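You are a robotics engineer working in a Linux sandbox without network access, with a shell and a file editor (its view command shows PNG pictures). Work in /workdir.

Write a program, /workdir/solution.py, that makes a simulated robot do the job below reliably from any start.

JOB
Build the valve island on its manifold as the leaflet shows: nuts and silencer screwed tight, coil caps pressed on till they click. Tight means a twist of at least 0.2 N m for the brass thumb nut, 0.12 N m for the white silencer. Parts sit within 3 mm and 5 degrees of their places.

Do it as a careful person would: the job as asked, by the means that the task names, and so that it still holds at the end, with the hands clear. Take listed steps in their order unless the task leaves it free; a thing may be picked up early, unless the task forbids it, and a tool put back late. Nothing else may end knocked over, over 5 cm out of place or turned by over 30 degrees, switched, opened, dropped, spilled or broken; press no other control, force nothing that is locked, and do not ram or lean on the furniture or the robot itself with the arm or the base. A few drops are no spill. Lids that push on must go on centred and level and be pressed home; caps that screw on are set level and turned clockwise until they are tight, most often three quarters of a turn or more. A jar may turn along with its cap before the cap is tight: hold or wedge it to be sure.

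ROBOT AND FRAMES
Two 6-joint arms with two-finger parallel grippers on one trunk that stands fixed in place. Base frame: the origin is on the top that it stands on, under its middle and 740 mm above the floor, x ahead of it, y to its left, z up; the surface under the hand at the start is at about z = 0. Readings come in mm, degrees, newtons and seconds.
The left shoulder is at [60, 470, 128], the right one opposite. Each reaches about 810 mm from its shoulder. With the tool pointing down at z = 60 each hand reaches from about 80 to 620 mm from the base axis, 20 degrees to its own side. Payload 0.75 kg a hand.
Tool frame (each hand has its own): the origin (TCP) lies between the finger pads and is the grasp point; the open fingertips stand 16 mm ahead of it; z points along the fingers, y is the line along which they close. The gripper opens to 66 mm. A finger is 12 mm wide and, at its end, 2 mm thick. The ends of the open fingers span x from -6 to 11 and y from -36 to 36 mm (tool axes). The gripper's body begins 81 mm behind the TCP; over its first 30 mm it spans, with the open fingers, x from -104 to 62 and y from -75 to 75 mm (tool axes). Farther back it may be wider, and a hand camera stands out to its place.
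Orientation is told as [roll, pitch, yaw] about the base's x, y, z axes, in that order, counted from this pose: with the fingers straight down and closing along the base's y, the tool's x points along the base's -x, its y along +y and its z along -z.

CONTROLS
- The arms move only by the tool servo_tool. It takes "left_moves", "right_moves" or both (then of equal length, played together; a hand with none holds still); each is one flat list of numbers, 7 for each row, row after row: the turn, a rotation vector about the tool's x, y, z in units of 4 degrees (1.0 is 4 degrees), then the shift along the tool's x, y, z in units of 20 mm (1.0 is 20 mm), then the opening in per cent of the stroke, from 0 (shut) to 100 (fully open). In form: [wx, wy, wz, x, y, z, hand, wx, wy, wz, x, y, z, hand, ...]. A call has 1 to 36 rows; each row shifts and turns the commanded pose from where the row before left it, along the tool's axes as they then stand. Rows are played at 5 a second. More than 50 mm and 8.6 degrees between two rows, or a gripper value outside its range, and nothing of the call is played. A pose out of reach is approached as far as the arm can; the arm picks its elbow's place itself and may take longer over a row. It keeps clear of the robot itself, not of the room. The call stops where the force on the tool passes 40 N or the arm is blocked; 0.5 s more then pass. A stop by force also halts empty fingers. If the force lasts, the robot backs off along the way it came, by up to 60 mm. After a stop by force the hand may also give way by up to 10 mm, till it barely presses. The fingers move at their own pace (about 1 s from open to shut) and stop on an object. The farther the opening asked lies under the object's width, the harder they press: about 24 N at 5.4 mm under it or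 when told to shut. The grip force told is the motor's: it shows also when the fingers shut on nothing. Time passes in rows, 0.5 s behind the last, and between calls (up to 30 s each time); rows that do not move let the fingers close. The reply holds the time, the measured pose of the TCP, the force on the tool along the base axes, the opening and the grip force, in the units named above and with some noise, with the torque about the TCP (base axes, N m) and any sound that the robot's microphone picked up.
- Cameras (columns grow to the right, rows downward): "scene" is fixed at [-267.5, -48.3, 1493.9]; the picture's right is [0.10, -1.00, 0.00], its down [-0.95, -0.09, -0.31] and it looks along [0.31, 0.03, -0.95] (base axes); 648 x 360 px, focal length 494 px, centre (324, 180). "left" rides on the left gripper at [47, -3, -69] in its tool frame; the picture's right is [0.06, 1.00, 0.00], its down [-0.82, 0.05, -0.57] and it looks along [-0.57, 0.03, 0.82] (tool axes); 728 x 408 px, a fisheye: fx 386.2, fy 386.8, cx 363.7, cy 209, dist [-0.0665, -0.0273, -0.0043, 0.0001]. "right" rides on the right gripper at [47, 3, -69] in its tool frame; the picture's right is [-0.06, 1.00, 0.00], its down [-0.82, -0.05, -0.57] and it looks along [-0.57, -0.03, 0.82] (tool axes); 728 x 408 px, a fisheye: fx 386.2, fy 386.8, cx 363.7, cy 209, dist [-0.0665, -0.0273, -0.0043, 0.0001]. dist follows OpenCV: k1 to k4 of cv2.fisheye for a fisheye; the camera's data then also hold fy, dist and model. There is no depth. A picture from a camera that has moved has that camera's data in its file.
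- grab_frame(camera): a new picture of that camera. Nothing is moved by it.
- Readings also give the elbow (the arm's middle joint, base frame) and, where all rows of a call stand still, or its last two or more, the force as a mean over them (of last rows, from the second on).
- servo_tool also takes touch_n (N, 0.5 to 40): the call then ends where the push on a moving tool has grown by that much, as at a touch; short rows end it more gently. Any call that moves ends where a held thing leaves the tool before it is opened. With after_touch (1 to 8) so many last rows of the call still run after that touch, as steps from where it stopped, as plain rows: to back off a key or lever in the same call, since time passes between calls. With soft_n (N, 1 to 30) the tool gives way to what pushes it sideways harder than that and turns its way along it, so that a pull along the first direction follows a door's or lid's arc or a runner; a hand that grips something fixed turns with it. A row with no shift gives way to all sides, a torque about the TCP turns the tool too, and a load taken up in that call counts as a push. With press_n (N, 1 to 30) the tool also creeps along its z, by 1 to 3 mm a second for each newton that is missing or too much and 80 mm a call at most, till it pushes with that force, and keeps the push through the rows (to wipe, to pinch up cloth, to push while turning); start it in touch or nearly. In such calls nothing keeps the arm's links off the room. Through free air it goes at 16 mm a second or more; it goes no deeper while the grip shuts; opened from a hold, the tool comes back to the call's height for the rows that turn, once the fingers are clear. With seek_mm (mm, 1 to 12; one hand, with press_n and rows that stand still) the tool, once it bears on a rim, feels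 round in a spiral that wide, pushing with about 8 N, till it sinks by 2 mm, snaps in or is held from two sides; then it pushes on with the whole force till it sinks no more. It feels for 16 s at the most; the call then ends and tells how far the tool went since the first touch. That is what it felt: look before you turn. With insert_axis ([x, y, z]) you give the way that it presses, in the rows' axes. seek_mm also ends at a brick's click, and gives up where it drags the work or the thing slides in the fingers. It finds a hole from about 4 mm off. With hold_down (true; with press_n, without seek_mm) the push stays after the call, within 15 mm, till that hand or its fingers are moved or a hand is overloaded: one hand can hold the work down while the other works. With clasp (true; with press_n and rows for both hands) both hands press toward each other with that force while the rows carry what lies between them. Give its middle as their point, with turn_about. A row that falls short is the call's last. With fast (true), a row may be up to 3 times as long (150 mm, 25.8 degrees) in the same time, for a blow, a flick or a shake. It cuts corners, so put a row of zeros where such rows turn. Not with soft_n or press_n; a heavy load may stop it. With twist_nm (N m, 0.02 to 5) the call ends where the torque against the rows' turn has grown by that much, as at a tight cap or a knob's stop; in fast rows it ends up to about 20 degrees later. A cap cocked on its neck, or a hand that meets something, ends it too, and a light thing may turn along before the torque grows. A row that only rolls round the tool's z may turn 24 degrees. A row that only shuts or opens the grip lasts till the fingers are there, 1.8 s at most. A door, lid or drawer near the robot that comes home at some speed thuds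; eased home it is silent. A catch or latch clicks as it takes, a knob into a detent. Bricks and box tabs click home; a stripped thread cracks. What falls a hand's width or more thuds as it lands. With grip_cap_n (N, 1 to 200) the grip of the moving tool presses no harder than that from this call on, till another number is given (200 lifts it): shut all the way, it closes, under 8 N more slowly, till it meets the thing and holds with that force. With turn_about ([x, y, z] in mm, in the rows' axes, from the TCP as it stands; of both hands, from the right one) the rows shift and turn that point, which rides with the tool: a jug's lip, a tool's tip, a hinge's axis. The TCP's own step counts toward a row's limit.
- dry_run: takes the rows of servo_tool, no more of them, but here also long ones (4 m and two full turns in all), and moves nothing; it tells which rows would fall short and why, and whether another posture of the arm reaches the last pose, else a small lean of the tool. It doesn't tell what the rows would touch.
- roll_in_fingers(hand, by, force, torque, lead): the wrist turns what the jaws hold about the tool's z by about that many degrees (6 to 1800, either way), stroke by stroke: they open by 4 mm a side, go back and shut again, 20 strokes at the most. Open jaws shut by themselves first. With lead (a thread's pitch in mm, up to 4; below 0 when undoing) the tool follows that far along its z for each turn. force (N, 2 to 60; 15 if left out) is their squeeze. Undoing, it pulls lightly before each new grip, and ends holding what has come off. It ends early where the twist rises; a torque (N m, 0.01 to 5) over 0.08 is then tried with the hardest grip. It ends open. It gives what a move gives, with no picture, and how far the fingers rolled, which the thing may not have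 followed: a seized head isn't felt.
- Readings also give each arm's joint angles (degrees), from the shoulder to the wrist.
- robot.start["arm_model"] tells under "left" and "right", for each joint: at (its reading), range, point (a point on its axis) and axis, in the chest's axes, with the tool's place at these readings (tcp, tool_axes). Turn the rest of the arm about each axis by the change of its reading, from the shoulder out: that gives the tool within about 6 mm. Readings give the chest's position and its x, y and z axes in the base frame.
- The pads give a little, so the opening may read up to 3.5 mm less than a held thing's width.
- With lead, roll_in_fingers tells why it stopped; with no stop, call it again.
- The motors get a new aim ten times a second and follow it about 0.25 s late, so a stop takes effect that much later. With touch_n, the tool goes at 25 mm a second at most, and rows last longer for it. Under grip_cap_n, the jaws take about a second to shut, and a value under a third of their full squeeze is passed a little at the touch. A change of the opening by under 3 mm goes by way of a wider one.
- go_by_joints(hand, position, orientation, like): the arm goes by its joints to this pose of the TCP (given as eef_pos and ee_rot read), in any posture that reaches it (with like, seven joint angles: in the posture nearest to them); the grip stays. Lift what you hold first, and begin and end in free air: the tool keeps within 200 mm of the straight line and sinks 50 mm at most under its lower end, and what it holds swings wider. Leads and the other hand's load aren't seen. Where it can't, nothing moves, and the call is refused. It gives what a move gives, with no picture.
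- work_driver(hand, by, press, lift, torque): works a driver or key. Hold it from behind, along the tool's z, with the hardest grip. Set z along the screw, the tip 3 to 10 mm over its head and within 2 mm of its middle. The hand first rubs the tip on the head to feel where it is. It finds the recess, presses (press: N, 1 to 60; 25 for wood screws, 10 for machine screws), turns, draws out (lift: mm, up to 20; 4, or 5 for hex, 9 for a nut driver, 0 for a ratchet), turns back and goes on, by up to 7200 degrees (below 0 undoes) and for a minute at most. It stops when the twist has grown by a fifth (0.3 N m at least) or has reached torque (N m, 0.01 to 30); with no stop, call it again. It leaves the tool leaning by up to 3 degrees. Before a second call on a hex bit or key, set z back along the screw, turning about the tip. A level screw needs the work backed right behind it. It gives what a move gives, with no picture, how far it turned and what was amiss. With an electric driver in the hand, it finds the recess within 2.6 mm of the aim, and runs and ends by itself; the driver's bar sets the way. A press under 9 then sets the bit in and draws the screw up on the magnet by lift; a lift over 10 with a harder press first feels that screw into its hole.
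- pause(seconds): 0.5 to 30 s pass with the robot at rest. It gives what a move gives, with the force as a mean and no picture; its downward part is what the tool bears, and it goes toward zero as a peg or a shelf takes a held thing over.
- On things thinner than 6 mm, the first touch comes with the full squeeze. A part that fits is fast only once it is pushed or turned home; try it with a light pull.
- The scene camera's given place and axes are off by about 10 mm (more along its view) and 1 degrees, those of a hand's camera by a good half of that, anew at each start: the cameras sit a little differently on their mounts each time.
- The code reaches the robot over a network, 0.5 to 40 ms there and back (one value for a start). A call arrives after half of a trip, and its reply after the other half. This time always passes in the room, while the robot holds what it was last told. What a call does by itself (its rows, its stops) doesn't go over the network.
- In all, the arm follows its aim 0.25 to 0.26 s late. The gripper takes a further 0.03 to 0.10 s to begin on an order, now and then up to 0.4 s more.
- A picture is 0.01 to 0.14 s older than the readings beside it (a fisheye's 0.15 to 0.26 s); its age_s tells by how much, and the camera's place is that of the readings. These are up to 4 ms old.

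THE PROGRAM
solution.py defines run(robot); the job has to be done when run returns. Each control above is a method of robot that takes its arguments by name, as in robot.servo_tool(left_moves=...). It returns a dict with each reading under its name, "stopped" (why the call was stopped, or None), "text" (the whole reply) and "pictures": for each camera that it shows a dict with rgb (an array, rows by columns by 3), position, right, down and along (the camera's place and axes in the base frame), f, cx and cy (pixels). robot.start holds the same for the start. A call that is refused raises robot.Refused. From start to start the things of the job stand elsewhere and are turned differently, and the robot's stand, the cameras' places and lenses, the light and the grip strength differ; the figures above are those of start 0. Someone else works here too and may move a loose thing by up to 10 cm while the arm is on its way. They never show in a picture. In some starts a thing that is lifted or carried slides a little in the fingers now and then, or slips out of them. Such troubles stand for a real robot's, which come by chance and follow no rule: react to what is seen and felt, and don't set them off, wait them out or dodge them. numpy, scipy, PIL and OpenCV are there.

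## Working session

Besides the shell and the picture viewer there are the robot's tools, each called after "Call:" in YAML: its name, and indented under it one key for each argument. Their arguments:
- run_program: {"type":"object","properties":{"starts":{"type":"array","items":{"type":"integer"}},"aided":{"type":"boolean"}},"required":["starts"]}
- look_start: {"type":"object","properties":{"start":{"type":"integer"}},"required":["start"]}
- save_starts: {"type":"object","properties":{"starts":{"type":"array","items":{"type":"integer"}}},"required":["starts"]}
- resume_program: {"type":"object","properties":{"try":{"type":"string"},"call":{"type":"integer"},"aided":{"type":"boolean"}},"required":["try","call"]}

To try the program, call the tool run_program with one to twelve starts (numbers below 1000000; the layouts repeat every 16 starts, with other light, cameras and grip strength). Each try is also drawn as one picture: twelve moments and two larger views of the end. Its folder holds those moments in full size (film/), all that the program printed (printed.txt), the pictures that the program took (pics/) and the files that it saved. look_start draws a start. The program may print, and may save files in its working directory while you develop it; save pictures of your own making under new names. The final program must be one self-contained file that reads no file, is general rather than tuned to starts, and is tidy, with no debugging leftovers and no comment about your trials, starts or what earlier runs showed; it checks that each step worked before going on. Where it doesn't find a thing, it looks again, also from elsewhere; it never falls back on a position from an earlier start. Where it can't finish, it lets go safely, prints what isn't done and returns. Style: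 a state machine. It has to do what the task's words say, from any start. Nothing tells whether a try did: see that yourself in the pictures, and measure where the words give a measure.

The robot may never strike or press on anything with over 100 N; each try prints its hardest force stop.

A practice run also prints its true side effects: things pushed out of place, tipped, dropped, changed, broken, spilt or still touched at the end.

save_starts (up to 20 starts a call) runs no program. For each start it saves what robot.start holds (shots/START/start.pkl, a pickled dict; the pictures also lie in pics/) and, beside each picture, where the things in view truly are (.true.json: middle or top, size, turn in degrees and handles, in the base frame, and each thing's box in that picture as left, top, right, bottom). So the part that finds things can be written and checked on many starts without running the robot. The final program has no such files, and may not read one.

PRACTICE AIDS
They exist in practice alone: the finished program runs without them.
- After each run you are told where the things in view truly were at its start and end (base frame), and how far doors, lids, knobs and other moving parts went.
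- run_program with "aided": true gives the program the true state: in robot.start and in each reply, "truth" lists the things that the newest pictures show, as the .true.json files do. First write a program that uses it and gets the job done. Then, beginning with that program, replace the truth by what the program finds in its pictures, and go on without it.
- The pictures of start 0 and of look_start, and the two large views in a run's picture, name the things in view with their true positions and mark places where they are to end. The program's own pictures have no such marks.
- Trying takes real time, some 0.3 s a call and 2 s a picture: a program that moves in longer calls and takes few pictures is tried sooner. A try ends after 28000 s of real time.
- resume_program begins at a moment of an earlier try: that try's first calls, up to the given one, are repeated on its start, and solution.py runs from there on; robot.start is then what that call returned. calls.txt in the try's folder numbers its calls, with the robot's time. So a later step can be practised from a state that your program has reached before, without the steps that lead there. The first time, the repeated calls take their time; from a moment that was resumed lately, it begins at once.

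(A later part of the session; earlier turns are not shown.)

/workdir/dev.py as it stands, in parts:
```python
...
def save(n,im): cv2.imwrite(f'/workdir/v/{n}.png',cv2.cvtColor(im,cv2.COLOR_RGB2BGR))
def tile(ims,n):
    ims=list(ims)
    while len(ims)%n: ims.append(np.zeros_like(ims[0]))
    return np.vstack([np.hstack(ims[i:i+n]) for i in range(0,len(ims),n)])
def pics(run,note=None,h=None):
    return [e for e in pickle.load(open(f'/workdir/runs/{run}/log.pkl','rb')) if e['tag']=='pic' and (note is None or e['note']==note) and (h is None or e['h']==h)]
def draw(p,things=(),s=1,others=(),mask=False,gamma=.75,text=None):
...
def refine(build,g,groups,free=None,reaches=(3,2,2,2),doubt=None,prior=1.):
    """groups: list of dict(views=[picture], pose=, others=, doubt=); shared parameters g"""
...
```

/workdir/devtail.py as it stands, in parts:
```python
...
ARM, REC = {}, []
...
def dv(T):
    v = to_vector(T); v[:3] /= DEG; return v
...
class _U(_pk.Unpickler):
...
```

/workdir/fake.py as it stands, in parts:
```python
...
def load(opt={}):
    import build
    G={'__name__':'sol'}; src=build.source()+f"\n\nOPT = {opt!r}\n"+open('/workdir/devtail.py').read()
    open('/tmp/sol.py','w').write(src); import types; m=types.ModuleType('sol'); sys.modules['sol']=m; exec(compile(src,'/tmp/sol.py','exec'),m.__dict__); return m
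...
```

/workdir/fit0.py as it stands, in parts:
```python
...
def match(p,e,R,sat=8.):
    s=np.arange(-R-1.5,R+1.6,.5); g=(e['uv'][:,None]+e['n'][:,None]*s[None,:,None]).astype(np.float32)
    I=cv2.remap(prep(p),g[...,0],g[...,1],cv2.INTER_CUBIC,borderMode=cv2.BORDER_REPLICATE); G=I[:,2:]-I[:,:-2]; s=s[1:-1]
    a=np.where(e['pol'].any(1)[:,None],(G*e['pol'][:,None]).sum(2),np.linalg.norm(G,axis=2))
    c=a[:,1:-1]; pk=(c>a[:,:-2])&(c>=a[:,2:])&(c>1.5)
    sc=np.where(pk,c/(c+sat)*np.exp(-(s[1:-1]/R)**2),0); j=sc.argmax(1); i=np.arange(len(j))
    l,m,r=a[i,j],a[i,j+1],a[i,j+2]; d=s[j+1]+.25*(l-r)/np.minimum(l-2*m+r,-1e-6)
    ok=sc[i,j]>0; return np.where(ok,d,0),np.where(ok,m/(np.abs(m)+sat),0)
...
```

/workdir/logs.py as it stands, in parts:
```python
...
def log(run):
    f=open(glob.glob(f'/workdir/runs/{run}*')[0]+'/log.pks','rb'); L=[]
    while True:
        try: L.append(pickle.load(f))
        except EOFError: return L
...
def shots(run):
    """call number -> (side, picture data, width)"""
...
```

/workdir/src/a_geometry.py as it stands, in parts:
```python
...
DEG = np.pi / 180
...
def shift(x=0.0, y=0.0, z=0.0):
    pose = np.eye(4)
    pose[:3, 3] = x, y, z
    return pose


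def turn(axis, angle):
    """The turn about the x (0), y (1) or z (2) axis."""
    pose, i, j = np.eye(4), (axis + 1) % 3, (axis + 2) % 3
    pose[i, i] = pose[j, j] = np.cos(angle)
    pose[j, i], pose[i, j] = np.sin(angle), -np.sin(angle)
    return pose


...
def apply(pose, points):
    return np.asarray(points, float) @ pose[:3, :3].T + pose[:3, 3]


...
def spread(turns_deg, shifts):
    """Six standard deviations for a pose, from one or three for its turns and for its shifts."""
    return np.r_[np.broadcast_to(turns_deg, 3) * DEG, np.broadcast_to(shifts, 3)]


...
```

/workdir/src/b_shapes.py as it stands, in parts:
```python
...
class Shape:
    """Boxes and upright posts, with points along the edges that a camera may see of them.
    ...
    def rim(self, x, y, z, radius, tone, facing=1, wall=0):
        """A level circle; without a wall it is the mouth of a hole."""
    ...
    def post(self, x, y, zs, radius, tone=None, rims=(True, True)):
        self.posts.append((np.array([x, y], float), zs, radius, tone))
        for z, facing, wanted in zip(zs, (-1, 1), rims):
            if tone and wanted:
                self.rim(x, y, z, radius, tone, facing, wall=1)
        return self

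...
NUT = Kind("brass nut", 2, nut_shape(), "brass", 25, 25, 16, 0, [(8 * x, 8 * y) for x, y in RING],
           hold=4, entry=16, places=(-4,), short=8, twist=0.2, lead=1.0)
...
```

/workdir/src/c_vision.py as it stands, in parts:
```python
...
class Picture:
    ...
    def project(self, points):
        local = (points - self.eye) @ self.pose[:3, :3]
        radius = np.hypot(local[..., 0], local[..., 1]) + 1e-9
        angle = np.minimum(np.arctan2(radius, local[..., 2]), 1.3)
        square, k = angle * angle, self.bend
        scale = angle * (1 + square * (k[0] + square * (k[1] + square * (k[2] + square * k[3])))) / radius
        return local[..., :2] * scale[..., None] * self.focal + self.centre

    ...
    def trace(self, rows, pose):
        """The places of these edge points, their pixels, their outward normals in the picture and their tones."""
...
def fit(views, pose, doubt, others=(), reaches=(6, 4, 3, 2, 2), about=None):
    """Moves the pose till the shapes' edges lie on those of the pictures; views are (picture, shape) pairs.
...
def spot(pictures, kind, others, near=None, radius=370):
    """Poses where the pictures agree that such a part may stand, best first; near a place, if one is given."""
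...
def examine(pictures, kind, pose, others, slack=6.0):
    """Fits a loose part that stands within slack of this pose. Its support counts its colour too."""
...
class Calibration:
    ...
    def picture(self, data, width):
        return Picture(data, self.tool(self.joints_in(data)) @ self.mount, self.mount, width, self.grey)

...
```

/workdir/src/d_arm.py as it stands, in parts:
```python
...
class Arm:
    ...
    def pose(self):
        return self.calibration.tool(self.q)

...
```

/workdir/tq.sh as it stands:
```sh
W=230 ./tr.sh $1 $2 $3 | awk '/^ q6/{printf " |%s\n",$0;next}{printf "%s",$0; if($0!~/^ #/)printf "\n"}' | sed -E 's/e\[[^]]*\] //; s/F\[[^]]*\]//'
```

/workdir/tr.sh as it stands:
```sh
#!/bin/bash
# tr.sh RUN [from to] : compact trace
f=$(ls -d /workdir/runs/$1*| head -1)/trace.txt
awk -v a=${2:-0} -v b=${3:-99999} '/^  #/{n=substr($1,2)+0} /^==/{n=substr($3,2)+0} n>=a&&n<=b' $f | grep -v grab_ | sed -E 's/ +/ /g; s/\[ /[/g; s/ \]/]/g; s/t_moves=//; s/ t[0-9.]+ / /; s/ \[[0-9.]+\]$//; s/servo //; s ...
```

```bash
cd /workdir; ./tq.sh 016
```

```text
 #83 r 1 [26.9 -119.7 77.1] w21.1 g33.0  #84 r 2 [27. -119.3 77.1] e[0.5 0.6 0.7] w30.9 g0.0 F[3.1, 2.5, -0.6] | q6 47.65 cmd 47.82 tq [-0.14, 0.03, 0.01]
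 #85 r 9 [27.3 -119.6 76.7] w30.9 g0.1  | q6 -139.33 cmd -139.83 tq [-0.01, 0.02, -0.01]
 #86 r 2 p_cap_n=10 [26.8 -120. 77.2] w21.7 g8.2  | q6 -139.97 cmd -139.83 tq [0.12, -0.05, 0.0]
 #87 r 14 wist_nm=0.06 [26.8 -119.6 76.5] w21.6 g9.6  | q6 139.66 cmd 140.17 tq [-0.13, 0.12, 0.03]
 #88 r 2 [26.8 -119.6 76.5] w21.6 g9.4  | q6 139.87 cmd 140.17 tq [-0.04, 0.07, 0.06]
 #89 r 2 [26.2 -119.3 76.2] w30.5 g0.0  | q6 139.93 cmd 140.17 tq [0.02, -0.16, 0.04]
 #90 r 13 [26.7 -119.9 76.6] w30.5 g0.1  | q6 -139.61 cmd -139.76 tq [-0.14, 0.05, 0.03]
 #91 r 2 p_cap_n=10 [27.2 -120. 76.3] w21.9 g9.6  | q6 -139.67 cmd -139.76 tq [0.19, -0.15, -0.04]
 #92 r 14 wist_nm=0.06 [26.9 -119.7 75.7] w21.9 g8.7  | q6 139.8 cmd 140.24 tq [-0.11, 0.15, 0.04]
 #93 r 2 [26.9 -119.7 75.7] w21.9 g9.2  | q6 140.0 cmd 140.24 tq [-0.11, 0.14, 0.03]
 #94 r 2 [26.4 -119.9 75.9] w31.1 g0.2  | q6 140.16 cmd 140.24 tq [-0.15, 0.06, -0.01]
 #95 r 13 [27.1 -119.9 76.4] w31.1 g0.0  | q6 -139.49 cmd -139.93 tq [-0.09, 0.03, 0.0]
 #96 r 2 p_cap_n=10 [27.4 -119.8 76.7] w21.9 g7.5  | q6 -139.88 cmd -139.93 tq [0.25, -0.15, -0.01]
 #97 r 14 wist_nm=0.06 [27.2 -119.5 76.2] w21.9 g7.1  | q6 139.64 cmd 140.07 tq [-0.15, 0.14, 0.05]
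 #98 r 2 [27.2 -119.5 76.2] w21.9 g7.2  | q6 139.64 cmd 140.07 tq [-0.18, 0.1, 0.07]
 #99 r 2 [26.7 -119.9 76.4] w30.8 g0.1  | q6 140.1 cmd 140.07 tq [0.12, -0.07, -0.03]
 #100 r 13 [25.9 -120. 76.1] w30.8 g0.0  | q6 -139.74 cmd -140.02 tq [0.17, -0.09, 0.02]
 #101 r 2 p_cap_n=10 [26.2 -119.8 76.3] w21.9 g7.5  | q6 -140.17 cmd -140.02 tq [0.11, 0.12, 0.02]
 #102 r 14 wist_nm=0.06 [27.1 -120.2 75.9] w21.9 g7.5  ['stopped in row 14 (right hand): the torque grew by the amount asked; the commanded pose is now the measured one'] | q6 115.04 cmd 139.98 tq [0.16, -0.11, -0.2]
 #103 r 3 [27.2 -120.2 75.9] w21.6 g9.6  | q6 114.83 cmd 139.98 tq [0.11, -0.13, -0.14]
 #104 r 2 [27.2 -120.1 75.9] w30.5 g0.0  | q6 114.32 cmd 139.98 tq [0.15, -0.08, 0.0]
 #105 r 10 [27.1 -120.8 75.4] w30.5 g0.1  | q6 -99.72 cmd -100.0 tq [0.15, -0.05, 0.0]
 #106 r 2 [26.8 -121.2 75.5] w30.5 g0.0  | q6 -100.03 cmd -100.0 tq [0.11, -0.11, 0.0]
 fit group s0.59 n209 at [0.14 0.11 -0. -0.01] tilt 0.0 d [-0.01 -0.01 -0.01 0.14 0.11 -0.]
 fit silencer s0.74 n230 at [26.79 -119.59 24.43 -0.01] tilt 0.2 d [0.12 0.16 -0. -0.32 0.3 0.4]
 #108 r 3 p_cap_n=200 [27.2 -120.3 75.8] w21.4 g32.9  | q6 -99.91 cmd -100.0 tq [0.19, -0.14, -0.01]
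 #109 r 2 [27.2 -120.3 75.8] w21.1 g33.0  | q6 -98.81 cmd -97.0 tq [-0.1, 0.18, 0.25]
 #110 r 2 [27.2 -120.3 75.7] w21.0 g33.6  | q6 -95.8 cmd -94.0 tq [-0.46, 0.24, 0.27]
 #111 r 2 [27.2 -120.3 75.7] w21.0 g33.3  | q6 -93.0 cmd -91.0 tq [-0.46, 0.22, 0.27]
 #112 r 2 [27.4 -120.6 75.7] w21.1 g32.7  | q6 -90.03 cmd -88.0 tq [-0.23, 0.12, 0.23]
 #113 r 2 [27.4 -120.6 75.6] w21.0 g33.7  | q6 -87.43 cmd -85.0 tq [-0.25, 0.16, 0.33]
 #114 r 2 [27.4 -120.6 75.6] w21.0 g33.3  | q6 -85.04 cmd -82.0 tq [-0.22, 0.11, 0.42]
 #115 r 2 [27.1 -120.4 75.6] w21.1 g32.8  | q6 -82.22 cmd -79.0 tq [-0.02, 0.09, 0.53]
 #116 r 2 [26.8 -119.9 75.6] w21.4 g33.0  | q6 -79.35 cmd -76.0 tq [-0.15, -0.01, 0.48]
 #117 r 2 [26.4 -119.4 75.7] w21.5 g32.6  | q6 -76.23 cmd -73.0 tq [-0.1, 0.05, 0.43]
 #118 r 2 [26.4 -119. 75.8] w21.4 g33.0  | q6 -73.0 cmd -70.0 tq [-0.18, 0.06, 0.41]
 #119 r 2 [26.2 -118.5 75.7] w21.4 g32.7  | q6 -69.79 cmd -67.0 tq [-0.16, 0.18, 0.39]
 #120 r 2 [26.3 -118.5 75.7] w21.6 g32.9  | q6 -66.4 cmd -64.0 tq [-0.12, 0.15, 0.36]
 #121 r 2 [26.5 -118.6 75.9] w21.3 g33.1  | q6 -63.02 cmd -61.0 tq [0.1, -0.08, 0.29]
 #122 r 2 [26.6 -118.8 75.8] w21.2 g32.7  | q6 -59.69 cmd -58.0 tq [-0.25, 0.22, 0.2]
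 #123 r 2 [26.7 -119.1 75.9] w21.1 g32.8  | q6 -57.19 cmd -55.0 tq [0.16, -0.1, 0.28]
 #124 r 2 [26.9 -119.2 75.9] w21.1 g33.2  | q6 -54.88 cmd -52.0 tq [0.14, -0.08, 0.41]
 #125 r 2 [26.8 -119.2 75.9] w21.1 g32.9  | q6 -52.77 cmd -49.0 tq [-0.09, 0.03, 0.5]
 #126 r 2 [26.9 -119.2 75.9] w21.1 g33.1  | q6 -49.95 cmd -46.0 tq [-0.02, -0.05, 0.51]
 #127 r 2 [27. -119.1 75.9] w20.9 g33.2  | q6 -45.84 cmd -43.0 tq [-0.18, 0.15, 0.42]
 #128 r 2 [26.9 -119.1 75.9] w21.7 g32.8  | q6 -43.01 cmd -40.0 tq [0.06, -0.12, 0.42]
 #129 r 2 [27.1 -119.4 75.9] w21.7 g32.7  | q6 -36.66 cmd -34.0 tq [-0.04, -0.03, 0.34]
 #130 r 2 [26.8 -120. 75.8] w21.1 g33.3  | q6 -29.89 cmd -28.0 tq [0.11, -0.11, 0.24]
 #131 r 2 [26.8 -119.9 75.8] w21.0 g32.8  | q6 -24.99 cmd -22.0 tq [-0.16, 0.21, 0.4]
 #132 r 2 [26.9 -119.9 75.8] w21.0 g32.6  | q6 -19.8 cmd -16.0 tq [0.08, -0.03, 0.54]
 #133 r 2 [26.8 -119.9 75.8] w21.6 g33.0  | q6 -12.9 cmd -10.0 tq [0.11, -0.11, 0.38]
 #134 r 2 [26.8 -120. 75.7] w21.6 g32.5  | q6 -6.46 cmd -4.0 tq [0.09, -0.12, 0.31]
 #135 r 2 [27. -119.7 75.7] w21.0 g33.2  | q6 0.38 cmd 2.0 tq [0.03, 0.14, 0.21]
 #136 r 2 [27. -119.7 75.7] w20.9 g32.6  | q6 5.26 cmd 8.0 tq [0.13, 0.15, 0.39]
 #137 r 2 [27. -119.9 75.7] w20.9 g32.9  | q6 10.29 cmd 14.0 tq [0.12, -0.02, 0.51]
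 #138 r 2 [26.9 -119.8 75.7] w21.3 g33.4  | q6 17.22 cmd 20.0 tq [0.08, 0.06, 0.42]
 #139 r 2 [26.4 -120.1 75.7] w21.3 g33.2  | q6 23.59 cmd 26.0 tq [-0.13, 0.16, 0.29]
 #140 r 2 [26.9 -119.9 75.7] w21.0 g33.1  | q6 30.24 cmd 32.0 tq [0.04, 0.05, 0.2]
 #141 r 2 [27.3 -119.8 75.7] w20.9 g32.9  | q6 34.98 cmd 38.0 tq [-0.14, 0.14, 0.41]
 #142 r 2 [27. -120. 75.7] w20.9 g32.8  | q6 40.14 cmd 44.0 tq [0.01, -0.15, 0.5]
 #143 r 2 [26.7 -120. 75.6] w21.6 g33.1  | q6 47.0 cmd 50.0 tq [0.13, -0.06, 0.39]
 #144 r 2 [26.4 -119.9 75.6] w21.6 g32.3  | q6 53.45 cmd 56.0 tq [-0.01, -0.14, 0.37]
 #145 r 2 [26.9 -120. 75.6] w21.1 g33.5  | q6 60.51 cmd 62.0 tq [-0.22, 0.09, 0.26]
 #146 r 2 [26.6 -119.9 75.6] w21.0 g33.1  | q6 64.94 cmd 68.0 tq [0.03, -0.26, 0.36]
 #147 r 2 [26.4 -119.7 75.6] w21.0 g33.3  | q6 70.69 cmd 74.0 tq [-0.24, 0.15, 0.52]
 #148 r 2 [26.4 -119.5 75.8] w21.3 g33.1  | q6 77.01 cmd 80.0 tq [0.01, -0.18, 0.4]
 #149 r 3 [26.6 -119.6 75.8] w31.9 g0.1  | q6 79.97 cmd 80.0 tq [0.0, 0.01, 0.01]
 fit group s0.48 n156 at [-0.18 0.16 -0.1 0.01] tilt 0.0 d [0.02 0. 0.01 -0.18 0.16 -0.1]
 fit silencer s0.79 n231 at [26.94 -120.02 24.25 0.01] tilt 0.3 d [-0.27 -0.18 0. 0.1 -0.18 0.39]
```

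```bash
cd /workdir; grep -l "left the tool" runs/*/trace.txt; for f in $(grep -l "left the tool" runs/*/trace.txt); do grep -B12 -A3 "left the tool" $f | cut -c1-260; done; grep -h heard runs/*/trace.txt | cut -c1-250 | head; python3 - <<'E'
import pickle
f=open('/workdir/runs/014_start5/log.pks','rb')
while True:
    try: n,name,kw,r,a=pickle.load(f)
    except EOFError: break
    if 'heard' in r.get('text',''): print(n,[ (k,v) for k,v in r.items() if k not in('truth','text','pictures') and not k.startswith(('left','right','chest'))])
E
cat fake.py t7.py off.py t4.py t10.py dev.py logs.py
```

```text
runs/013_start1/trace.txt
    fit silver valve s0.81 n407 at [-104.71  301.43    1.51   77.27] tilt 0.3 d [ 0.12 -0.12 -0.09 -0.73 -0.26  0.87]
    fit silver valve s0.54 n461 at [-104.66  301.37    1.03 -102.73] tilt 0.3 d [ 0.03  0.19 -0.09 -0.47  0.33  0.39]
== pick @243 real 154 cpu 12 silver valve[ 0. 24.] part [-104.71  301.43    1.51   77.27]
  #244 servo l t_moves=3 [-102.1  304.2   75.3] e[ 1.7 -1.1  3.6] w41.7 g0.1 F[4.2, -4.0, 0.2] t417.6  [0.7]
  #245 servo l t_moves=9 [-102.6  305.1   45.7] e[ 1.2 -0.2  0.2] w41.7 g0.1 F[0.7, -1.3, 2.4] t419.9  [1.3]
  #246 servo l t_moves=9 [-103.   304.    46.3] e[ 0.8 -1.4  0.8] w41.7 g0.0 F[0.3, 0.1, 3.1] t422.2  [1.1]
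  #247 servo l t_moves=9 [-103.5  304.8   45.5] e[ 0.3 -0.6 -0. ] w41.7 g0.0 F[0.6, 0.0, 3.0] t424.6  [1.1]
    landed [-103.83  305.33   45.51] [ 0.09  0.11 -0.02  0.47 -0.45  0.03] sag [ 0.12  1.02  0.5   0.18 -0.29  0.14]
  #248 servo l t_moves=6 [-103.1  305.2   27.4] e[ 0.7 -0.2 -0.1] w41.7 g0.0 F[-0.5, -1.1, 2.7] t426.3  [0.8]
  #249 servo l t_moves=4 [-103.4  305.8   26.1] e[ 0.4  0.4 -1.4] w25.8 g23.2 F[0.2, 1.5, 1.5] t428.1  [1.2]
  #250 servo l t_moves=6 [-102.8  304.6   55.3] e[ 1.1 -0.7  2.8] w25.8 g23.3 F[0.3, -1.0, -4.8] t429.8  [1.3]
== put_down @250 real 162 cpu 12 silver valve[ 0. 24.] part [-104.71  301.43    1.51   77.27]
  #251 servo l t_moves=21 [-168.   153.7   56.6] e[ 61.4 146.    7. ] w0.0 g13.1 F[1.8, -4.6, -0.1] t433.0 ['stopped in row 12 (left hand): the held thing left the tool; the commanded pose is now the measured one'] [1.9]
!!  put_down Trouble('the left arm was stopped: stopped in row 12 (left hand): the held thing left the tool; the commanded pose is now the measured one')
Traceback (most recent call last):
  File "solution.py", line 1449, in run
    job.run(getattr(job, OPT.get('at', name)))
--
    state = state()
  File "solution.py", line 1432, in state
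    try: return f(job)
                ~^^^^^
  File "solution.py", line 1289, in put_down
    self.travel(shift(z=25) @ self.spot @ self.grip)
    ~~~~~~~~~~~^^^^^^^^^^^^^^^^^^^^^^^^^^^^^^^^^^^^^
  File "solution.py", line 1108, in travel
    arm.follow([arm.calibration.joints(pose) for pose in rise + cross + upright_way(poses[-1], goal)], learn=0.5)
    ~~~~~~~~~~^^^^^^^^^^^^^^^^^^^^^^^^^^^^^^^^^^^^^^^^^^^^^^^^^^^^^^^^^^^^^^^^^^^^^^^^^^^^^^^^^^^^^^^^^^^^^^^^^^^
  File "solution.py", line 862, in follow
    raise Trouble(f"the {self.side} arm was stopped: {stopped}")
<run_path>.Trouble: the left arm was stopped: stopped in row 12 (left hand): the held thing left the tool; the commanded pose is now the measured one

  #187 servo l t_moves=4 [ 20.5  72.2 106.3] e[ 0.5 -1.   3.2] w17.7 g32.7 F[1.2, -1.8, 10.9] t390.1 ['heard: snap'] [1.9]
187 [('stopped', None), ('t', 390.1), ('heard', 'snap')]
"""kinematic stand-in robot with ideal vision, for logic tests"""
import sys,os,pickle,copy,numpy as np
from scipy.spatial.transform import Rotation
np.set_printoptions(precision=2,suppress=True,linewidth=200)
def load(opt={}):
    import build
    G={'__name__':'sol'}; src=build.source()+f"\n\nOPT = {opt!r}\n"+open('/workdir/devtail.py').read()
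    open('/tmp/sol.py','w').write(src); import types; m=types.ModuleType('sol'); sys.modules['sol']=m; exec(compile(src,'/tmp/sol.py','exec'),m.__dict__); return m
class Fake:
    class Refused(Exception): pass
    def __init__(s,m,start):
        s.m=m; s.start=start; s.cmd={h:m.tool_reading(start,h) for h in m.SHOULDERS}; s.w={h:66. for h in s.cmd}; s.t=0; s.held=lambda:0
    def reply(s):
        r=dict(s.start,stopped=None,text='',t=round(s.t,1),pictures={})
        for h,T in s.cmd.items():
            a=s.m.ARM.get(h); q=s.m.joints_for(h,T)
            if a: q=q+a.sag-a.ways*a.FRICTION
            T=s.m.forward(h,q); r[h+'_eef_pos']=T[:3,3].tolist(); r[h+'_ee_rot']=Rotation.from_matrix((T@s.m.DOWN)[:3,:3]).as_euler('xyz',degrees=True).tolist(); r[h+'_width']=round(max(s.w[h],s.held()),1)
        return r
    def servo_tool(s,left_moves=None,right_moves=None,**k):
        for h,R in (('left',left_moves),('right',right_moves)):
            if R:
                R=np.reshape(R,(-1,7)); assert len(R)<=36
                for r in R:
                    assert np.linalg.norm(r[:3])*4<=8.6 and np.linalg.norm(r[3:6])*20<=50,r
                    s.cmd[h]=s.cmd[h]@s.m.from_vector(r[:6]*s.m.spread(4,20)); s.w[h]=r[6]*.66; s.t+=.2
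        s.t+=.5; return s.reply()
    def go_by_joints(s,hand,position,orientation,like=None):
        s.cmd[hand]=s.m.tool_reading({hand+'_eef_pos':position,hand+'_ee_rot':orientation},hand); return s.reply()
    def grab_frame(s,camera): return dict(text='',pictures={camera:s.start['pictures'][camera]})
# offline logic test from a saved state with ideal vision
from fake import *
import time,glob
def prep(m,run,call,out='/tmp/f'):
    os.makedirs(out,exist_ok=True); os.chdir(out)
    st=pickle.load(open(f"/workdir/shots/{int(run.split('start')[1])%16}/start.pkl",'rb')); f=Fake(m,st); r=m.Rec(f); m.REC[:]=[r]
    job,name=m._U(open(f'/workdir/runs/{run}/st/{call:04d}.pkl','rb')).load()
    for a in job.arms: m.ARM[a.side]=a; f.cmd[a.side]=m.forward(a.side,a.aim)
    f.held=lambda: job.part.kind.width if job.part and job.arm.opening==0 else 0
    class P:
        def __init__(s,a): s.pose=a.pose@a.calibration.mount
    m.Arm.look=lambda a:P(a)
    m.fit=lambda views,pose,*a,**k:m.Fit(pose,np.eye(6),.9,100)
    m.examine=lambda p,kind,pose,*a,**k:m.Fit(pose,np.eye(6),.9 if abs(m.heading(m.inverse(pose)@job.part.pose))<.1 else .3,100)
    return job,name
if __name__=='__main__':
    m=load(); job,name=prep(m,sys.argv[1],int(sys.argv[2]))
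    try: job.run(getattr(job,name))
    except m.Trouble as e: print(e)
    print(''.join(l for l in open('trace.txt') if l.startswith(('== ap','== mo','== pu','!!'))))
from dev import *
from e_plan import *
C=pickle.load(open('/workdir/v/cal.pkl','rb'))
def survey(s):
    L=pickle.load(open(f'/workdir/runs/006_start{s}/log.pkl','rb')); M=L[0]['M']; P=[]
    for h in SHOULDERS:
        Q=[C[s,h].picture(e['pic'],66) for e in pics(f'006_start{s}','survey',h)]
        G=grid(np.arange(-400,130,20),np.arange(-560,561,20),[0.]); grey=np.median(np.concatenate([c[k]*150 for c,k in (p.colours(G) for p in Q)]),0)
        for p in Q: p.grey=grey
        P+=Q
    return P,M,L[0]['truth']
def top(p,c,z,w,h,s):
    v,u=np.mgrid[:h,:w]; X=np.stack([c[0]-(v-h/2)/s,c[1]-(u-w/2)/s,np.full(u.shape,z)],-1); uv=p.project(X).astype(np.float32)
    im=cv2.remap(p.rgb,uv[...,0],uv[...,1],cv2.INTER_CUBIC); return (255*(im/255.)**.8).astype(np.uint8)
from off import *
NAME={'green':PLATE,'blue ':BLUE_VALVE,'silve':SILVER_VALVE,'black':COIL,'clamp':BAR,'yello':CAP}
for s in map(int,sys.argv[1:]):
    P,M,T=survey(s); t0=time.time()
    lp,sc=find_leaflet(P); things=[(MANIFOLD,np.eye(4)),(LEAFLET,lp),(ROBOT,C[s,'left'].base)]; out=[]
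    for kind in KINDS:
        R=find_parts(P,kind,kind.count,things); res=[]
        for k,p in enumerate(R):
            tr=[t for t in T if NAME[t['name'][:5]] is kind and np.hypot(*(np.array(t['centre'][:2])-M[:2]-p.pose[:2,3]))<20]
            x=f"{'|' if k==kind.count else ''}{p.support:.2f}"
            if tr:
                dy=(np.degrees(heading(p.pose))-tr[0]['yaw']-90*(kind is not BAR))%(360/kind.ends) if kind.ends else 0; dy=min(dy,360/max(kind.ends,1)-dy)
                e=np.hypot(*(np.array(tr[0]['centre'][:2])-M[:2]-p.pose[:2,3])); dz=p.pose[2,3]-tr[0]['foot_top_z'][0]
                x+=(f' YAW{dy:.0f}' if dy>4 else '')+(f' POS{e:.0f}' if e>4 else '')+(f' Z{dz:.0f}' if abs(dz)>4 else '')+(f' T{tilt(p.pose)/DEG:.0f}' if tilt(p.pose)>.1 else '')
            elif kind not in (NUT,SILENCER) : x+='?'
            res.append(x)
        things+=[(kind.shape,p.pose) for p in R[:kind.count]]
        out.append(kind.name[:5]+' '+' '.join(res)+(' MISS' if len(R)<kind.count else ''))
    print(s,'; '.join(out).replace('0.','.'),'leaf',round(sc,2),round(time.time()-t0),flush=True)
from logs import *
from dev import *
from c_vision import *
import fake
C=pickle.load(open('v/cal.pkl','rb')); L=pickle.load(open('runs/006_start0/log.pkl','rb')); M=L[0]['M']
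def build(g):
    s=Shape().box((-g['f'],g['b']),(-g['w'],g['w']),(g['z0'],g['h']),"any")
    s.box((g['lx'],g['b']),(-g['w'],g['w']),(g['h'],g['lh']),"any")
    s.post(17,0,(g['h'],g['tw']),g['r'],"any",rims=(True,False))
    s.line((-g['f']-.3,-g['ly'],g['lz']),(-g['f']-.3,g['ly'],g['lz']),(-1,0,0),0,UP,"dark")
    return s.rim(17,0,g['tt'],g['tr'],"any")
g=dict(f=34.8,b=34.8,w=12.85,h=23,z0=0.,lx=32.1,lh=26,tw=61,r=4.42,tt=62.5,tr=3.55,ly=11,lz=21)
G=[]
for name,c in (('blue',(174,288)),('silver',(227,413))):
    t=[t for t in L[0]['truth'] if np.hypot(*(np.array(t['centre'][:2])-c))<5][0]
    T=shift(c[0]-M[0],c[1]-M[1],0)@turn(2,(t['yaw']+90)*DEG)
    P=[C[0,'left'].picture(e['pic'],66) for e in pics('006_start0',name)]
    T=fit([(p,build(g)) for p in P],T,spread((.2,.2,3),(3,3,.5))).pose
    for p in P: G.append(dict(views=[p],pose=T,doubt=spread(.15,.4)))
m=fake.load(); m.REC[:]=[None]; job,_=m._U(open('runs/013_start1/st/0240.pkl','rb')).load(); cal=job.arms[0].calibration; S=shots('013')
for n,T in ((215,shift(179.5,344.7,.5)@turn(2,-148*DEG)),(243,shift(-104.7,301.4,.7)@turn(2,77.3*DEG)),(224,shift(-3,71.2,56.5)@turn(2,-.4*DEG)),(228,shift(1,71.7,47)),(230,shift(.3,72.5,52.5))):
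    p=cal.picture(S[n][1],S[n][2]); f=fit([(p,build(g))],T,spread(.5,2),reaches=(9,7,5,3,2,2)); print(n,dv(f.pose),f.support); G.append(dict(views=[p],pose=f.pose,doubt=spread(.3,.6)))
g=refine(build,g,G,free=[k for k in g if k not in('ly',)],reaches=(3,3,2,2,2))
print([round(x['support'],2) for x in G]); print([dv(x['pose']).round(1) for x in G[-5:]])
def crop(x):
    p=x['views'][0]; im=draw(p,[(build(g),x['pose'])],2); u=(p.project(apply(x['pose'],[5,0,30.]))*2).astype(int); y=np.clip(u[1]-260,0,816-520); xx=np.clip(u[0]-150,0,1456-300); return im[y:y+520,xx:xx+300]
save('a',tile([crop(x) for x in G[1:-5:3][:5]+G[-5:]],5))
import sys; sys.path.insert(0,'/workdir/src')
import pickle, time, numpy as np, cv2
np.set_printoptions(precision=2,suppress=True,linewidth=200)
def save(n,im): cv2.imwrite(f'/workdir/v/{n}.png',cv2.cvtColor(im,cv2.COLOR_RGB2BGR))
def tile(ims,n):
    ims=list(ims)
    while len(ims)%n: ims.append(np.zeros_like(ims[0]))
    return np.vstack([np.hstack(ims[i:i+n]) for i in range(0,len(ims),n)])
def pics(run,note=None,h=None):
    return [e for e in pickle.load(open(f'/workdir/runs/{run}/log.pkl','rb')) if e['tag']=='pic' and (note is None or e['note']==note) and (h is None or e['h']==h)]
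def draw(p,things=(),s=1,others=(),mask=False,gamma=.75,text=None):
    im=(255*(p.rgb/255.)**gamma).astype(np.uint8)
    if mask: im[p.clear==0]=im[p.clear==0]*.6+np.array([90,0,90])
    im=cv2.resize(im,None,fx=s,fy=s,interpolation=cv2.INTER_CUBIC)
    for sh,T in things:
        _,uv,n,t=p.edges(sh,T,others)
        if not len(uv): continue
        d,w=p.nearest_edges(uv,n,t,2)
        for u,g in zip(uv,(abs(d)<1)&(w>0)): cv2.circle(im,tuple(np.round(((u+.5)*s-.5)*16).astype(int).tolist()),10,(0,255,0) if g else (255,0,0),-1,cv2.LINE_AA,4)
    if text: cv2.putText(im,text,(5,18),0,.55,(255,255,0),1,cv2.LINE_AA)
    return im
def dv(T):
    from a_geometry import to_vector
    v=to_vector(T); v[:3]*=180/np.pi; return v
def refine(build,g,groups,free=None,reaches=(3,2,2,2),doubt=None,prior=1.):
    """groups: list of dict(views=[picture], pose=, others=, doubt=); shared parameters g"""
    from c_vision import apply,inverse,from_vector,to_vector,spread
    g=dict(g); free=list(free or g); m=len(free); g0=dict(g)
    for G in groups: G.setdefault('about',G['pose'])
    for R in reaches:
        S0=build(g); SS=[[build({**g,k:g[k]+e}) for e in(1e-3,-1e-3)] for k in free]; D=[]
        for G in groups:
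            rows=[]; T=G['pose']
            for p in G['views']:
                P,uv,n,t=p.edges(S0,T,G.get('others',()))
                if len(P)<5: continue
                d,w=p.nearest_edges(uv,n,t,R); pu=np.stack([((p.project(P+.01*a)-uv)*n).sum(1)/.01 for a in T[:3,:3].T],1); K=[]
                for S in SS:
                    k=np.zeros(len(P))
                    for s,e in zip(S,(1e-3,-1e-3)):
                        u2=p.edges(s,T,G.get('others',()))[1]
                        if u2.shape==uv.shape and np.abs(u2-uv).max()<.1: k=((u2-uv)*n).sum(1)/e; break
                    K.append(k)
                rows.append(np.c_[np.cross(apply(inverse(T),P),pu),pu,np.array(K).T,d,w])
            if rows: D.append([G,np.concatenate(rows),np.zeros(6)])
        y=np.zeros(m)
        for s in np.maximum(R/np.arange(2,6),.5):
            A=np.eye(m)/prior**2*.1; b=np.zeros(m); Z=[]
            for G,r,x in D:
                J,K,d,w=r[:,:6],r[:,6:-2],r[:,-2],r[:,-1]; W=np.diag(1/G.get('doubt',spread(5,30))**2); x0=to_vector(inverse(G['about'])@G['pose'])
                ww=w/(1+((d-J@x-K@y)/s)**2)**2/(2*s)**2; Hi=np.linalg.inv(J.T@(J*ww[:,None])+W); B=J.T@(K*ww[:,None]); a=J.T@(ww*d)-W@x0
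                A+=K.T@(K*ww[:,None])-B.T@Hi@B; b+=K.T@(ww*d)-B.T@Hi@a; Z.append((Hi,B,a))
            y=np.linalg.solve(A,b)
            for dd,(Hi,B,a) in zip(D,Z): dd[2]=Hi@(a-B@y)
        for k,dy in zip(free,y): g[k]+=dy
        for G,r,x in D: G['pose']=G['pose']@from_vector(x); G['support']=((np.abs(r[:,-2]-r[:,:6]@x-r[:,6:-2]@y)<1)*np.minimum(2*r[:,-1],1)).mean()
    print({k:(round(float(g[k]),2),round(float(s),2)) for k,s in zip(free,np.sqrt(np.diag(np.linalg.inv(A))))},np.mean([G['support'] for G,_,_ in D]).round(3))
    return g
import pickle,glob,sys,numpy as np
sys.path.insert(0,'/workdir/src')
from a_geometry import *
np.set_printoptions(precision=2,suppress=True,linewidth=220)
def log(run):
    f=open(glob.glob(f'/workdir/runs/{run}*')[0]+'/log.pks','rb'); L=[]
    while True:
        try: L.append(pickle.load(f))
        except EOFError: return L
import cv2,json
def shots(run):
    """call number -> (side, picture data, width)"""
    d=glob.glob(f'/workdir/runs/{run}*')[0]; F=sorted(f for f in glob.glob(d+'/pics/*.png')); out={}; w={}
    J={f:json.load(open(f[:-3]+'json')) for f in F}; used=set()
    for n,name,kw,r,A in log(run):
        for h in SHOULDERS: w[h]=r.get(h+'_width',w.get(h))
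        if name=='grab_frame':
            h=kw['camera']; p=dict(r['pictures'][h])
            c=[f for f in F if f not in used and f.endswith(h+'.png') and '/000_' not in f and np.abs(np.array(J[f].get('position',J[f].get('pos',[0,0,0])))-p['position']).max()<.11]
            if c: used.add(c[0]); p['rgb']=cv2.imread(c[0])[...,::-1].copy(); out[n]=h,p,w[h]
    return out
```

```bash
cd /workdir; cat > t11.py <<'E'
from logs import *
from dev import *
from c_vision import *
import fake,re
m=fake.load(); m.REC[:]=[None]
def job_of(run,call): return m._U(open(glob.glob(f'/workdir/runs/{run}*')[0]+f'/st/{call:04d}.pkl','rb')).load()[0]
def views(run,call,what):
    """pictures of a run with the best fitted pose of that kind, from the trace"""
    job=job_of(run,call); S=shots(run); out={}; n=0
    for l in open(glob.glob(f'/workdir/runs/{run}*')[0]+'/trace.txt'):
        if l.startswith('  #'): n=int(l.split()[0][1:])
        x=re.match(r'\s+fit '+what+r' s([\d.]+) n\d+ at \[([^]]*)\] tilt ([\d.]+)',l)
        if x and n in S and n>=call:
            v=list(map(float,x[2].split())); s=float(x[1])-.05*float(x[3])
            if n not in out or out[n][0]<s:
                h,d,w=S[n]; cal=next(a for a in job.arms if a.side==h).calibration
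                out[n]=s,cal.picture(d,w),shift(*v[:3])@turn(2,v[3]*DEG)
    return out
def crop(p,sh,T,c=(0,0,8),s=4,r=150):
    im=draw(p,[(sh,T)] if sh else [],s); u=(p.project(apply(T,c))*s).astype(int); y=np.clip(u[1]-r,0,408*s-2*r); x=np.clip(u[0]-r,0,728*s-2*r); return im[y:y+2*r,x:x+2*r]
if __name__=='__main__':
    V=views('014_start1',69,'brass nut'); print({k:round(v[0],2) for k,v in V.items()})
    save('a',tile([crop(p,None,T,s=3,r=180) for s,p,T in V.values()][:8],4))
E
python3 t11.py
```

```text
{106: 0.77, 113: 0.65, 120: 0.82, 127: 0.55, 134: 0.57, 142: 0.59}
```

View /workdir/v/a.png

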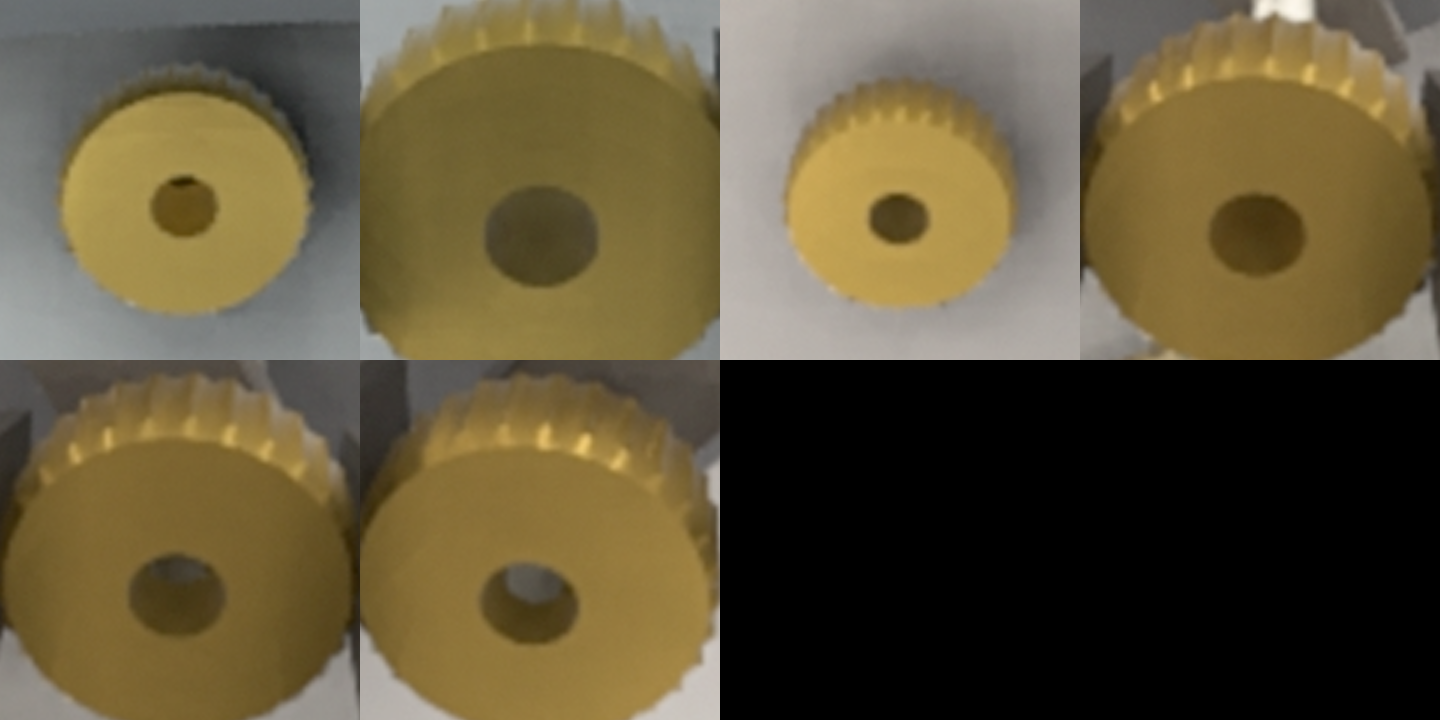

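```bash
cd /workdir; cat > t12.py <<'E'
from t11 import *
C=pickle.load(open('v/cal.pkl','rb'))
def build(g):
    s=Shape().post(0,0,(0,g['z0']),7).post(0,0,(g['z0'],g['z1']),g['r'],"brass",rims=(True,False)).post(0,0,(g['z1'],g['h']),g['rt']-.3)
    return s.rim(0,0,g['h'],g['rt'],"any").rim(0,0,g['h'],g['rh'],"any")
g=dict(z0=6.1,z1=15.,r=12.35,h=16.,rt=11.9,rh=3.25)
V=views('014_start1',69,'brass nut'); G=[]
for n,(s,p,T) in V.items():
    if n in (106,120): T[2,3]=0; d=spread((.2,.2,3),(3,3,.5))
    else: d=spread(.4,1.5)
    f=fit([(p,build(g))],T,d,reaches=(9,7,5,3,2,2)); print(n,dv(f.pose),round(f.support,2)); G.append(dict(views=[p],pose=f.pose,about=T,doubt=d))
E=pics('006_start0','nut'); print(len(E),E[0]['h'])
P=[C[0,E[0]['h']].picture(e['pic'],66) for e in E]
c=spot(P,NUT,[])[0][1]; f=examine(P,NUT,c,[]); print(dv(f.pose),f.support); T=f.pose.copy(); T[2,3]=0
T=fit([(p,build(g)) for p in P],T,spread((.2,.2,3),(3,3,1))).pose; print(dv(T))
for p in P: G.append(dict(views=[p],pose=T,doubt=spread(.15,.4)))
g=refine(build,g,G,free=[k for k in g if k!='z1'],reaches=(3,3,2,2,2))
print([round(x['support'],2) for x in G]); print([dv(x['pose']).round(1) for x in G[:7]])
save('a',tile([crop(x['views'][0],build(g),x['pose'],s=2,r=140) for x in G[:10]],5))
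E
python3 t12.py
```

```text
106 [ -0.     0.02  -0.    65.97 -41.57  -0.35] 0.79
113 [  -0.01   -0.1     0.24 -205.37   70.03   28.27] 0.79
120 [   0.01   -0.      0.33 -201.8    69.77    0.11] 0.88
127 [  0.06  -0.11  60.24 -20.47 120.04  97.48] 0.91
134 [  0.13  -0.12  60.28 -22.08 119.4   71.7 ] 0.94
142 [  0.12  -0.03  59.97 -20.79 118.92  70.45] 0.81
5 right
[   0.17   -0.06   -0.   -231.14  -40.43   -0.23] 0.836630740586177
[   0.12    0.05   -0.   -231.04  -40.35   -0.21]
{'z0': (6.68, 0.28), 'r': (12.62, 0.05), 'h': (15.71, 0.24), 'rt': (12.14, 0.03), 'rh': (3.36, 0.03)} 0.882
[np.float64(0.55), np.float64(0.82), np.float64(0.91), np.float64(0.86), np.float64(0.87), np.float64(0.82), np.float64(0.97), np.float64(0.97), np.float64(1.0), np.float64(0.99), np.float64(0.96)]
[array([  0. ,  -0. ,  -0. ,  66.3, -41.4,  -0.3]), array([  -0. ,   -0.1,    0.2, -204.8,   70. ,   27.5]), array([   0. ,    0. ,    0.3, -201.2,   69.7,   -0.3]), array([  0. ,  -0. ,  60.2, -20.1, 120.7,  96.5]), array([  0.1,   0. ,  60.3, -21.7, 119.9,  70.9]), array([ -0. ,  -0. ,  60. , -21.2, 119.6,  69.7]), array([   0.1,    0.1,   -0. , -230.7,  -39.7,   -0.6])]
```

View /workdir/v/a.png

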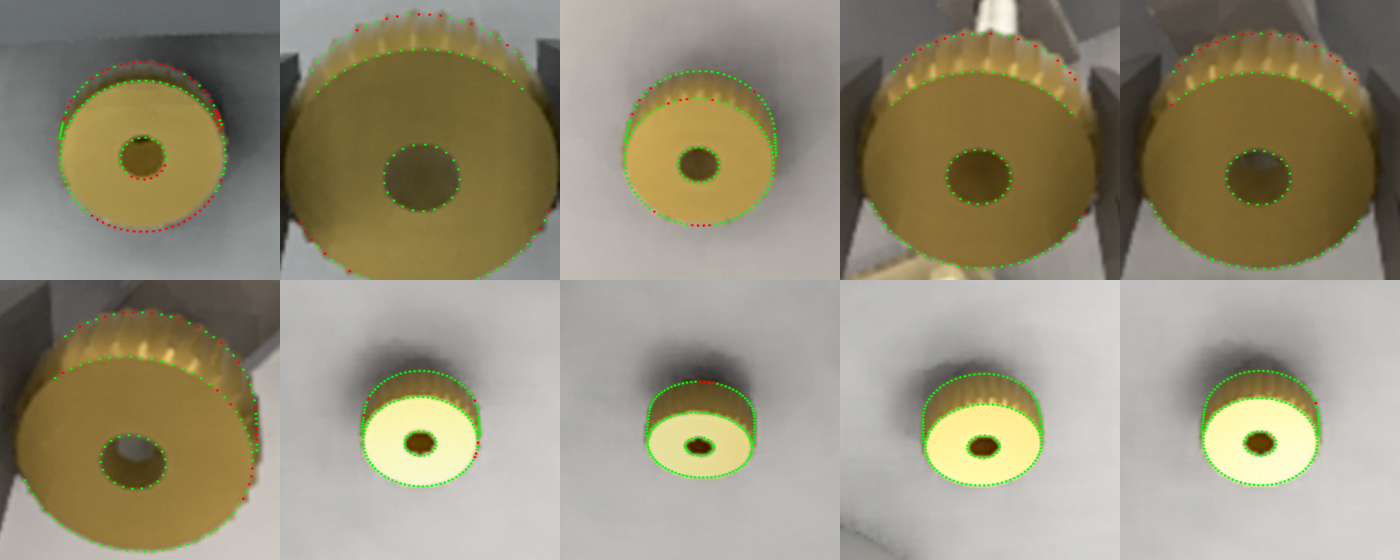

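```bash
cd /workdir; W=210 ./tr.sh 014_start1 68 104 | grep -v "^ fit clamp bar s0.[0-4]"; ls runs/014_start1/dbg | tr '\n' ' '
```

```text
 #68 l 18 [-125.8 167.1 284.9] e[0.6 -1.8 -4.1] w66.2 g0.0 F[-3.8, 7.5, -5.1]
 found seal plate [60. 282. 10. 0.] [58. 394. 14. -0.] [59. 339. 16. 0.] [59. 225. 13. -6.] 2.1s
 found blue valve [-107. 412. -3. -117.] [182. 347. -2. -147.] 2.0s
 found coil cap [-206. -47. -0. -0.] [-250. 62. -0. -0.] [91. -196. 0. 0.] [15. -303. -1. -0.] 1.6s
 found brass nut [69. -43. -3. -0.] [64. -127. -3. -0.] 2.6s
 found clamp bar [-155. 38. 0. 89.] 6.6s
 found coil [-98. -151. -2. -177.] [-73. -101. -2. 172.] [-166. -247. -1. -93.] [27. 150. -0. 119.] 15.8s
 found silencer [-30. -165. -1. -0.] 2.8s
 found silver valve [-105. 303. -0. 77.] [83. 29. -2. -2.] 2.8s
== choose @69 clamp bar[-22. 0.] part 
== approach @69 clamp bar[-22. 0.] part [-155.27 37.9 0.14 88.57]
 #70 l 10 [-103.2 470.3 272.3] e[-2.3 1.1 3.4] w66.2 g0.0 F[3.9, -0.4, 1.5]
 #71 r 24 [-153.2 20.9 55.] e[2.5 -1. -6.1] w66.1 g0.0 F[-2.3, -6.2, 0.2]
 fit clamp bar s0.89 n135 at [-156.61 39.25 1.35 88.71] tilt 3.2 d [2.36 0.01 0.14 -1.68 0.01 1.21]
 fit clamp bar s0.84 n138 at [-156.42 44.67 1.43 88.76] tilt 4.2 d [1.69 -0.82 0.36 -5.31 -0.06 1.06]
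== pick @72 clamp bar[-22. 0.] part [-156.61 39.25 1.35 88.71]
 #73 r 3 [-155.6 42.1 58.1] e[0.9 -1.1 -3.] w32.0 g0.1 F[-2.5, -6.5, -0.2]
 #74 r 9 [-155.6 41.6 27.1] e[1. -1.6 -3.2] w32.0 g0.0 F[-0.4, 0.1, 2.3]
 #75 r 9 [-155.7 43.2 30.4] e[0.8 -0.1 0.] w32.0 g0.1 F[1.1, 0.4, 2.2]
 landed [-156.52 43.25 30.35] [-0.1 -0.12 0.27 0.07 -0.79 -0.04] sag [0.1 1.13 0.35 -0.13 -0.01 -0.12]
 #76 r 5 [-156.1 42.8 17.6] e[0.4 -0.5 0.3] w32.0 g0.0 F[0.9, 0.1, 2.6]
 #77 r 4 [-162. 43.4 17.4] e[-5.5 0.1 0.] w16.0 g23.5 F[-2.5, -0.7, 8.4]
 #78 r 6 [-157.4 41.1 36.7] e[-0.8 -2.2 -5.7] w16.0 g22.7 F[0.4, 1.1, -6.3]
== mount @78 clamp bar[-22. 0.] part [-156.61 39.25 1.35 88.71]
 #79 r 36 [-16.9 -4.5 110.6] e[-0.5 -0.5 -3.8] w16.0 g23.3 F[-5.6, -6.3, -4.7]
 fit group s0.26 n49 at [0.08 0.32 -0.1 0.] tilt 0.0 d [0.01 0. 0. 0.08 0.32 -0.1]
 #81 r 8 [-16.1 -3.9 99.3] e[0.8 -0.2 -1.2] w16.0 g22.8 F[0.1, 0.1, 0.9]
 #82 r 9 [-17.2 -4.2 100.] e[-0.3 -0.5 -0.5] w16.0 g23.2 F[-1.1, -3.0, 0.7]
 landed [-16.91 -3.7 100.51] [0.14 -0.31 0.09 -0.49 -0.28 0.55] sag [0.02 1.38 0.44 -0.06 -0.09 -0.06]
 #83 r 3 [-16.5 -2.9 98.9] e[0.4 0.8 5.4] w16.0 g23.0 F[0.6, -0.7, 11.1]
 fit group s0.25 n76 at [-0.3 0.23 -0.06 -0.03] tilt 0.0 d [0. -0.01 -0.03 -0.3 0.23 -0.06]
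 #85 r 4 press_n=12 seek_mm=4 [-11.7 -3.8 86.1] e[5.2 -0.1 -7.4] w16.0 g22.7 F[1.1, 1.3, 3.5] ['the right tool went since the first touch: [4.9, -0.7, -12.6]', 'stopped in row 4 (right hand): it sank and bears 
 fit group s0.53 n87 at [-0.24 0.44 -0.16 0.01] tilt 0.0 d [0.02 0. 0.01 -0.24 0.44 -0.16]
 #87 r 6 [-16.2 -3.5 118.2] e[0.6 0.2 8.2] w16.0 g22.8 F[0.3, 1.0, -5.8]
 #88 go_by r [-16.1 -3.1 118.4] e[0.7 0.6 8.4] w16.0 g23.1 F[3.7, 4.9, -1.5]
 fit group s0.41 n56 at [-0.19 0.2 -0.05 -0.02] tilt 0.0 d [0. -0. -0.02 -0.19 0.2 -0.05]
 #90 r 9 [-16.5 4.2 105.3] e[0.8 0.1 2.2] w16.0 g22.8 F[0.0, 0.0, 1.1]
 #91 r 9 [-17.6 3.5 101.5] e[-0.3 -0.7 -1.6] w16.0 g22.8 F[1.6, 1.7, 1.2]
 #92 r 9 [-17.8 3.4 101.3] e[-0.5 -0.8 -1.8] w16.0 g23.1 F[1.2, 1.9, 1.5]
 #93 r 9 [-18.1 3.4 101.4] e[-0.8 -0.8 -1.7] w16.0 g22.8 F[1.9, 0.7, 1.1]
 landed [-17.33 4.16 102.77] [0.33 -0.31 -0.03 -0.51 -0.77 1.46] sag [-0.1 1.39 0.15 0.14 0.13 -0.12]
 #94 r 3 [-17.5 4.2 98.6] e[-0.2 0. 2.5] w16.0 g23.1 F[1.7, 4.0, 10.5]
 #95 r 4 [-17.6 4.2 98.4] e[-0.3 0. 10.3] w16.0 g22.5 F[0.6, 1.0, 17.6]
 fit group s0.30 n65 at [-0.29 0.15 -0.07 -0.02] tilt 0.0 d [0.01 -0. -0.02 -0.29 0.15 -0.07]
 #97 r 4 press_n=12 seek_mm=4 [-23.4 -1.2 73.9] e[-6.1 -5.3 -14.3] w15.9 g22.9 F[-3.2, -6.2, -4.2] ['the right tool went since the first touch: [-5.5, -5.6, -24.7]', 'stopped in row 4 (right hand): it sank and 
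 fit group s0.24 n116 at [-0.33 0.04 0. -0.01] tilt 0.0 d [-0. -0. -0.01 -0.33 0.04 0.]
 #99 r 1 [-23.1 -1.1 74.2] e[0.3 0. 0.3] w15.9 g23.1 F[3.3, 5.6, -3.9]
 #100 r 3 [-22.3 -0.2 78.6] e[1. 0.9 4.7] w23.8 g0.1 F[2.4, 2.8, -2.0]
 #101 r 5 [-22.2 -0.3 103.2] e[1.1 0.9 9.4] w23.8 g0.1 F[1.0, 0.7, -4.0]
== check @101 clamp bar[-22. 0.] part [-27.32 -4.99 55.78 -90.69]
 fit group s0.77 n100 at [-0.28 0.49 -0.16 -0.01] tilt 0.0 d [0.02 0. -0.01 -0.28 0.49 -0.16]
== choose @102 brass nut[-22. 120.] part [-22. -0.11 58.3 -90.24]
== approach @102 brass nut[-22. 120.] part [69.2 -43.03 -3. -0.]
 #103 go_by r [-22.5 -0.3 102.7] e[0.8 0.9 8.9] w23.8 g0.1 F[3.6, 6.0, 1.6]
 #104 r 2 [-23.2 -1.1 102.9] e[0.1 0.1 4.9] w23.8 g0.0 F[-1.9, -1.5, -1.4]
0011.jpg 0013.jpg 0015.jpg 0017.jpg 0019.jpg 0021.jpg 0023.jpg 0025.jpg 0031.jpg 0033.jpg 0035.jpg 0037.jpg 0039.jpg 0041.jpg 0043.jpg 0072.jpg 0080.jpg 0084.jpg 0086.jpg 0089.jpg 0096.jpg 0098.jpg 0102.jpg 0106.jpg 0113.jpg 0120.jpg 0127.jpg 0134.jpg 0142.jpg 
```

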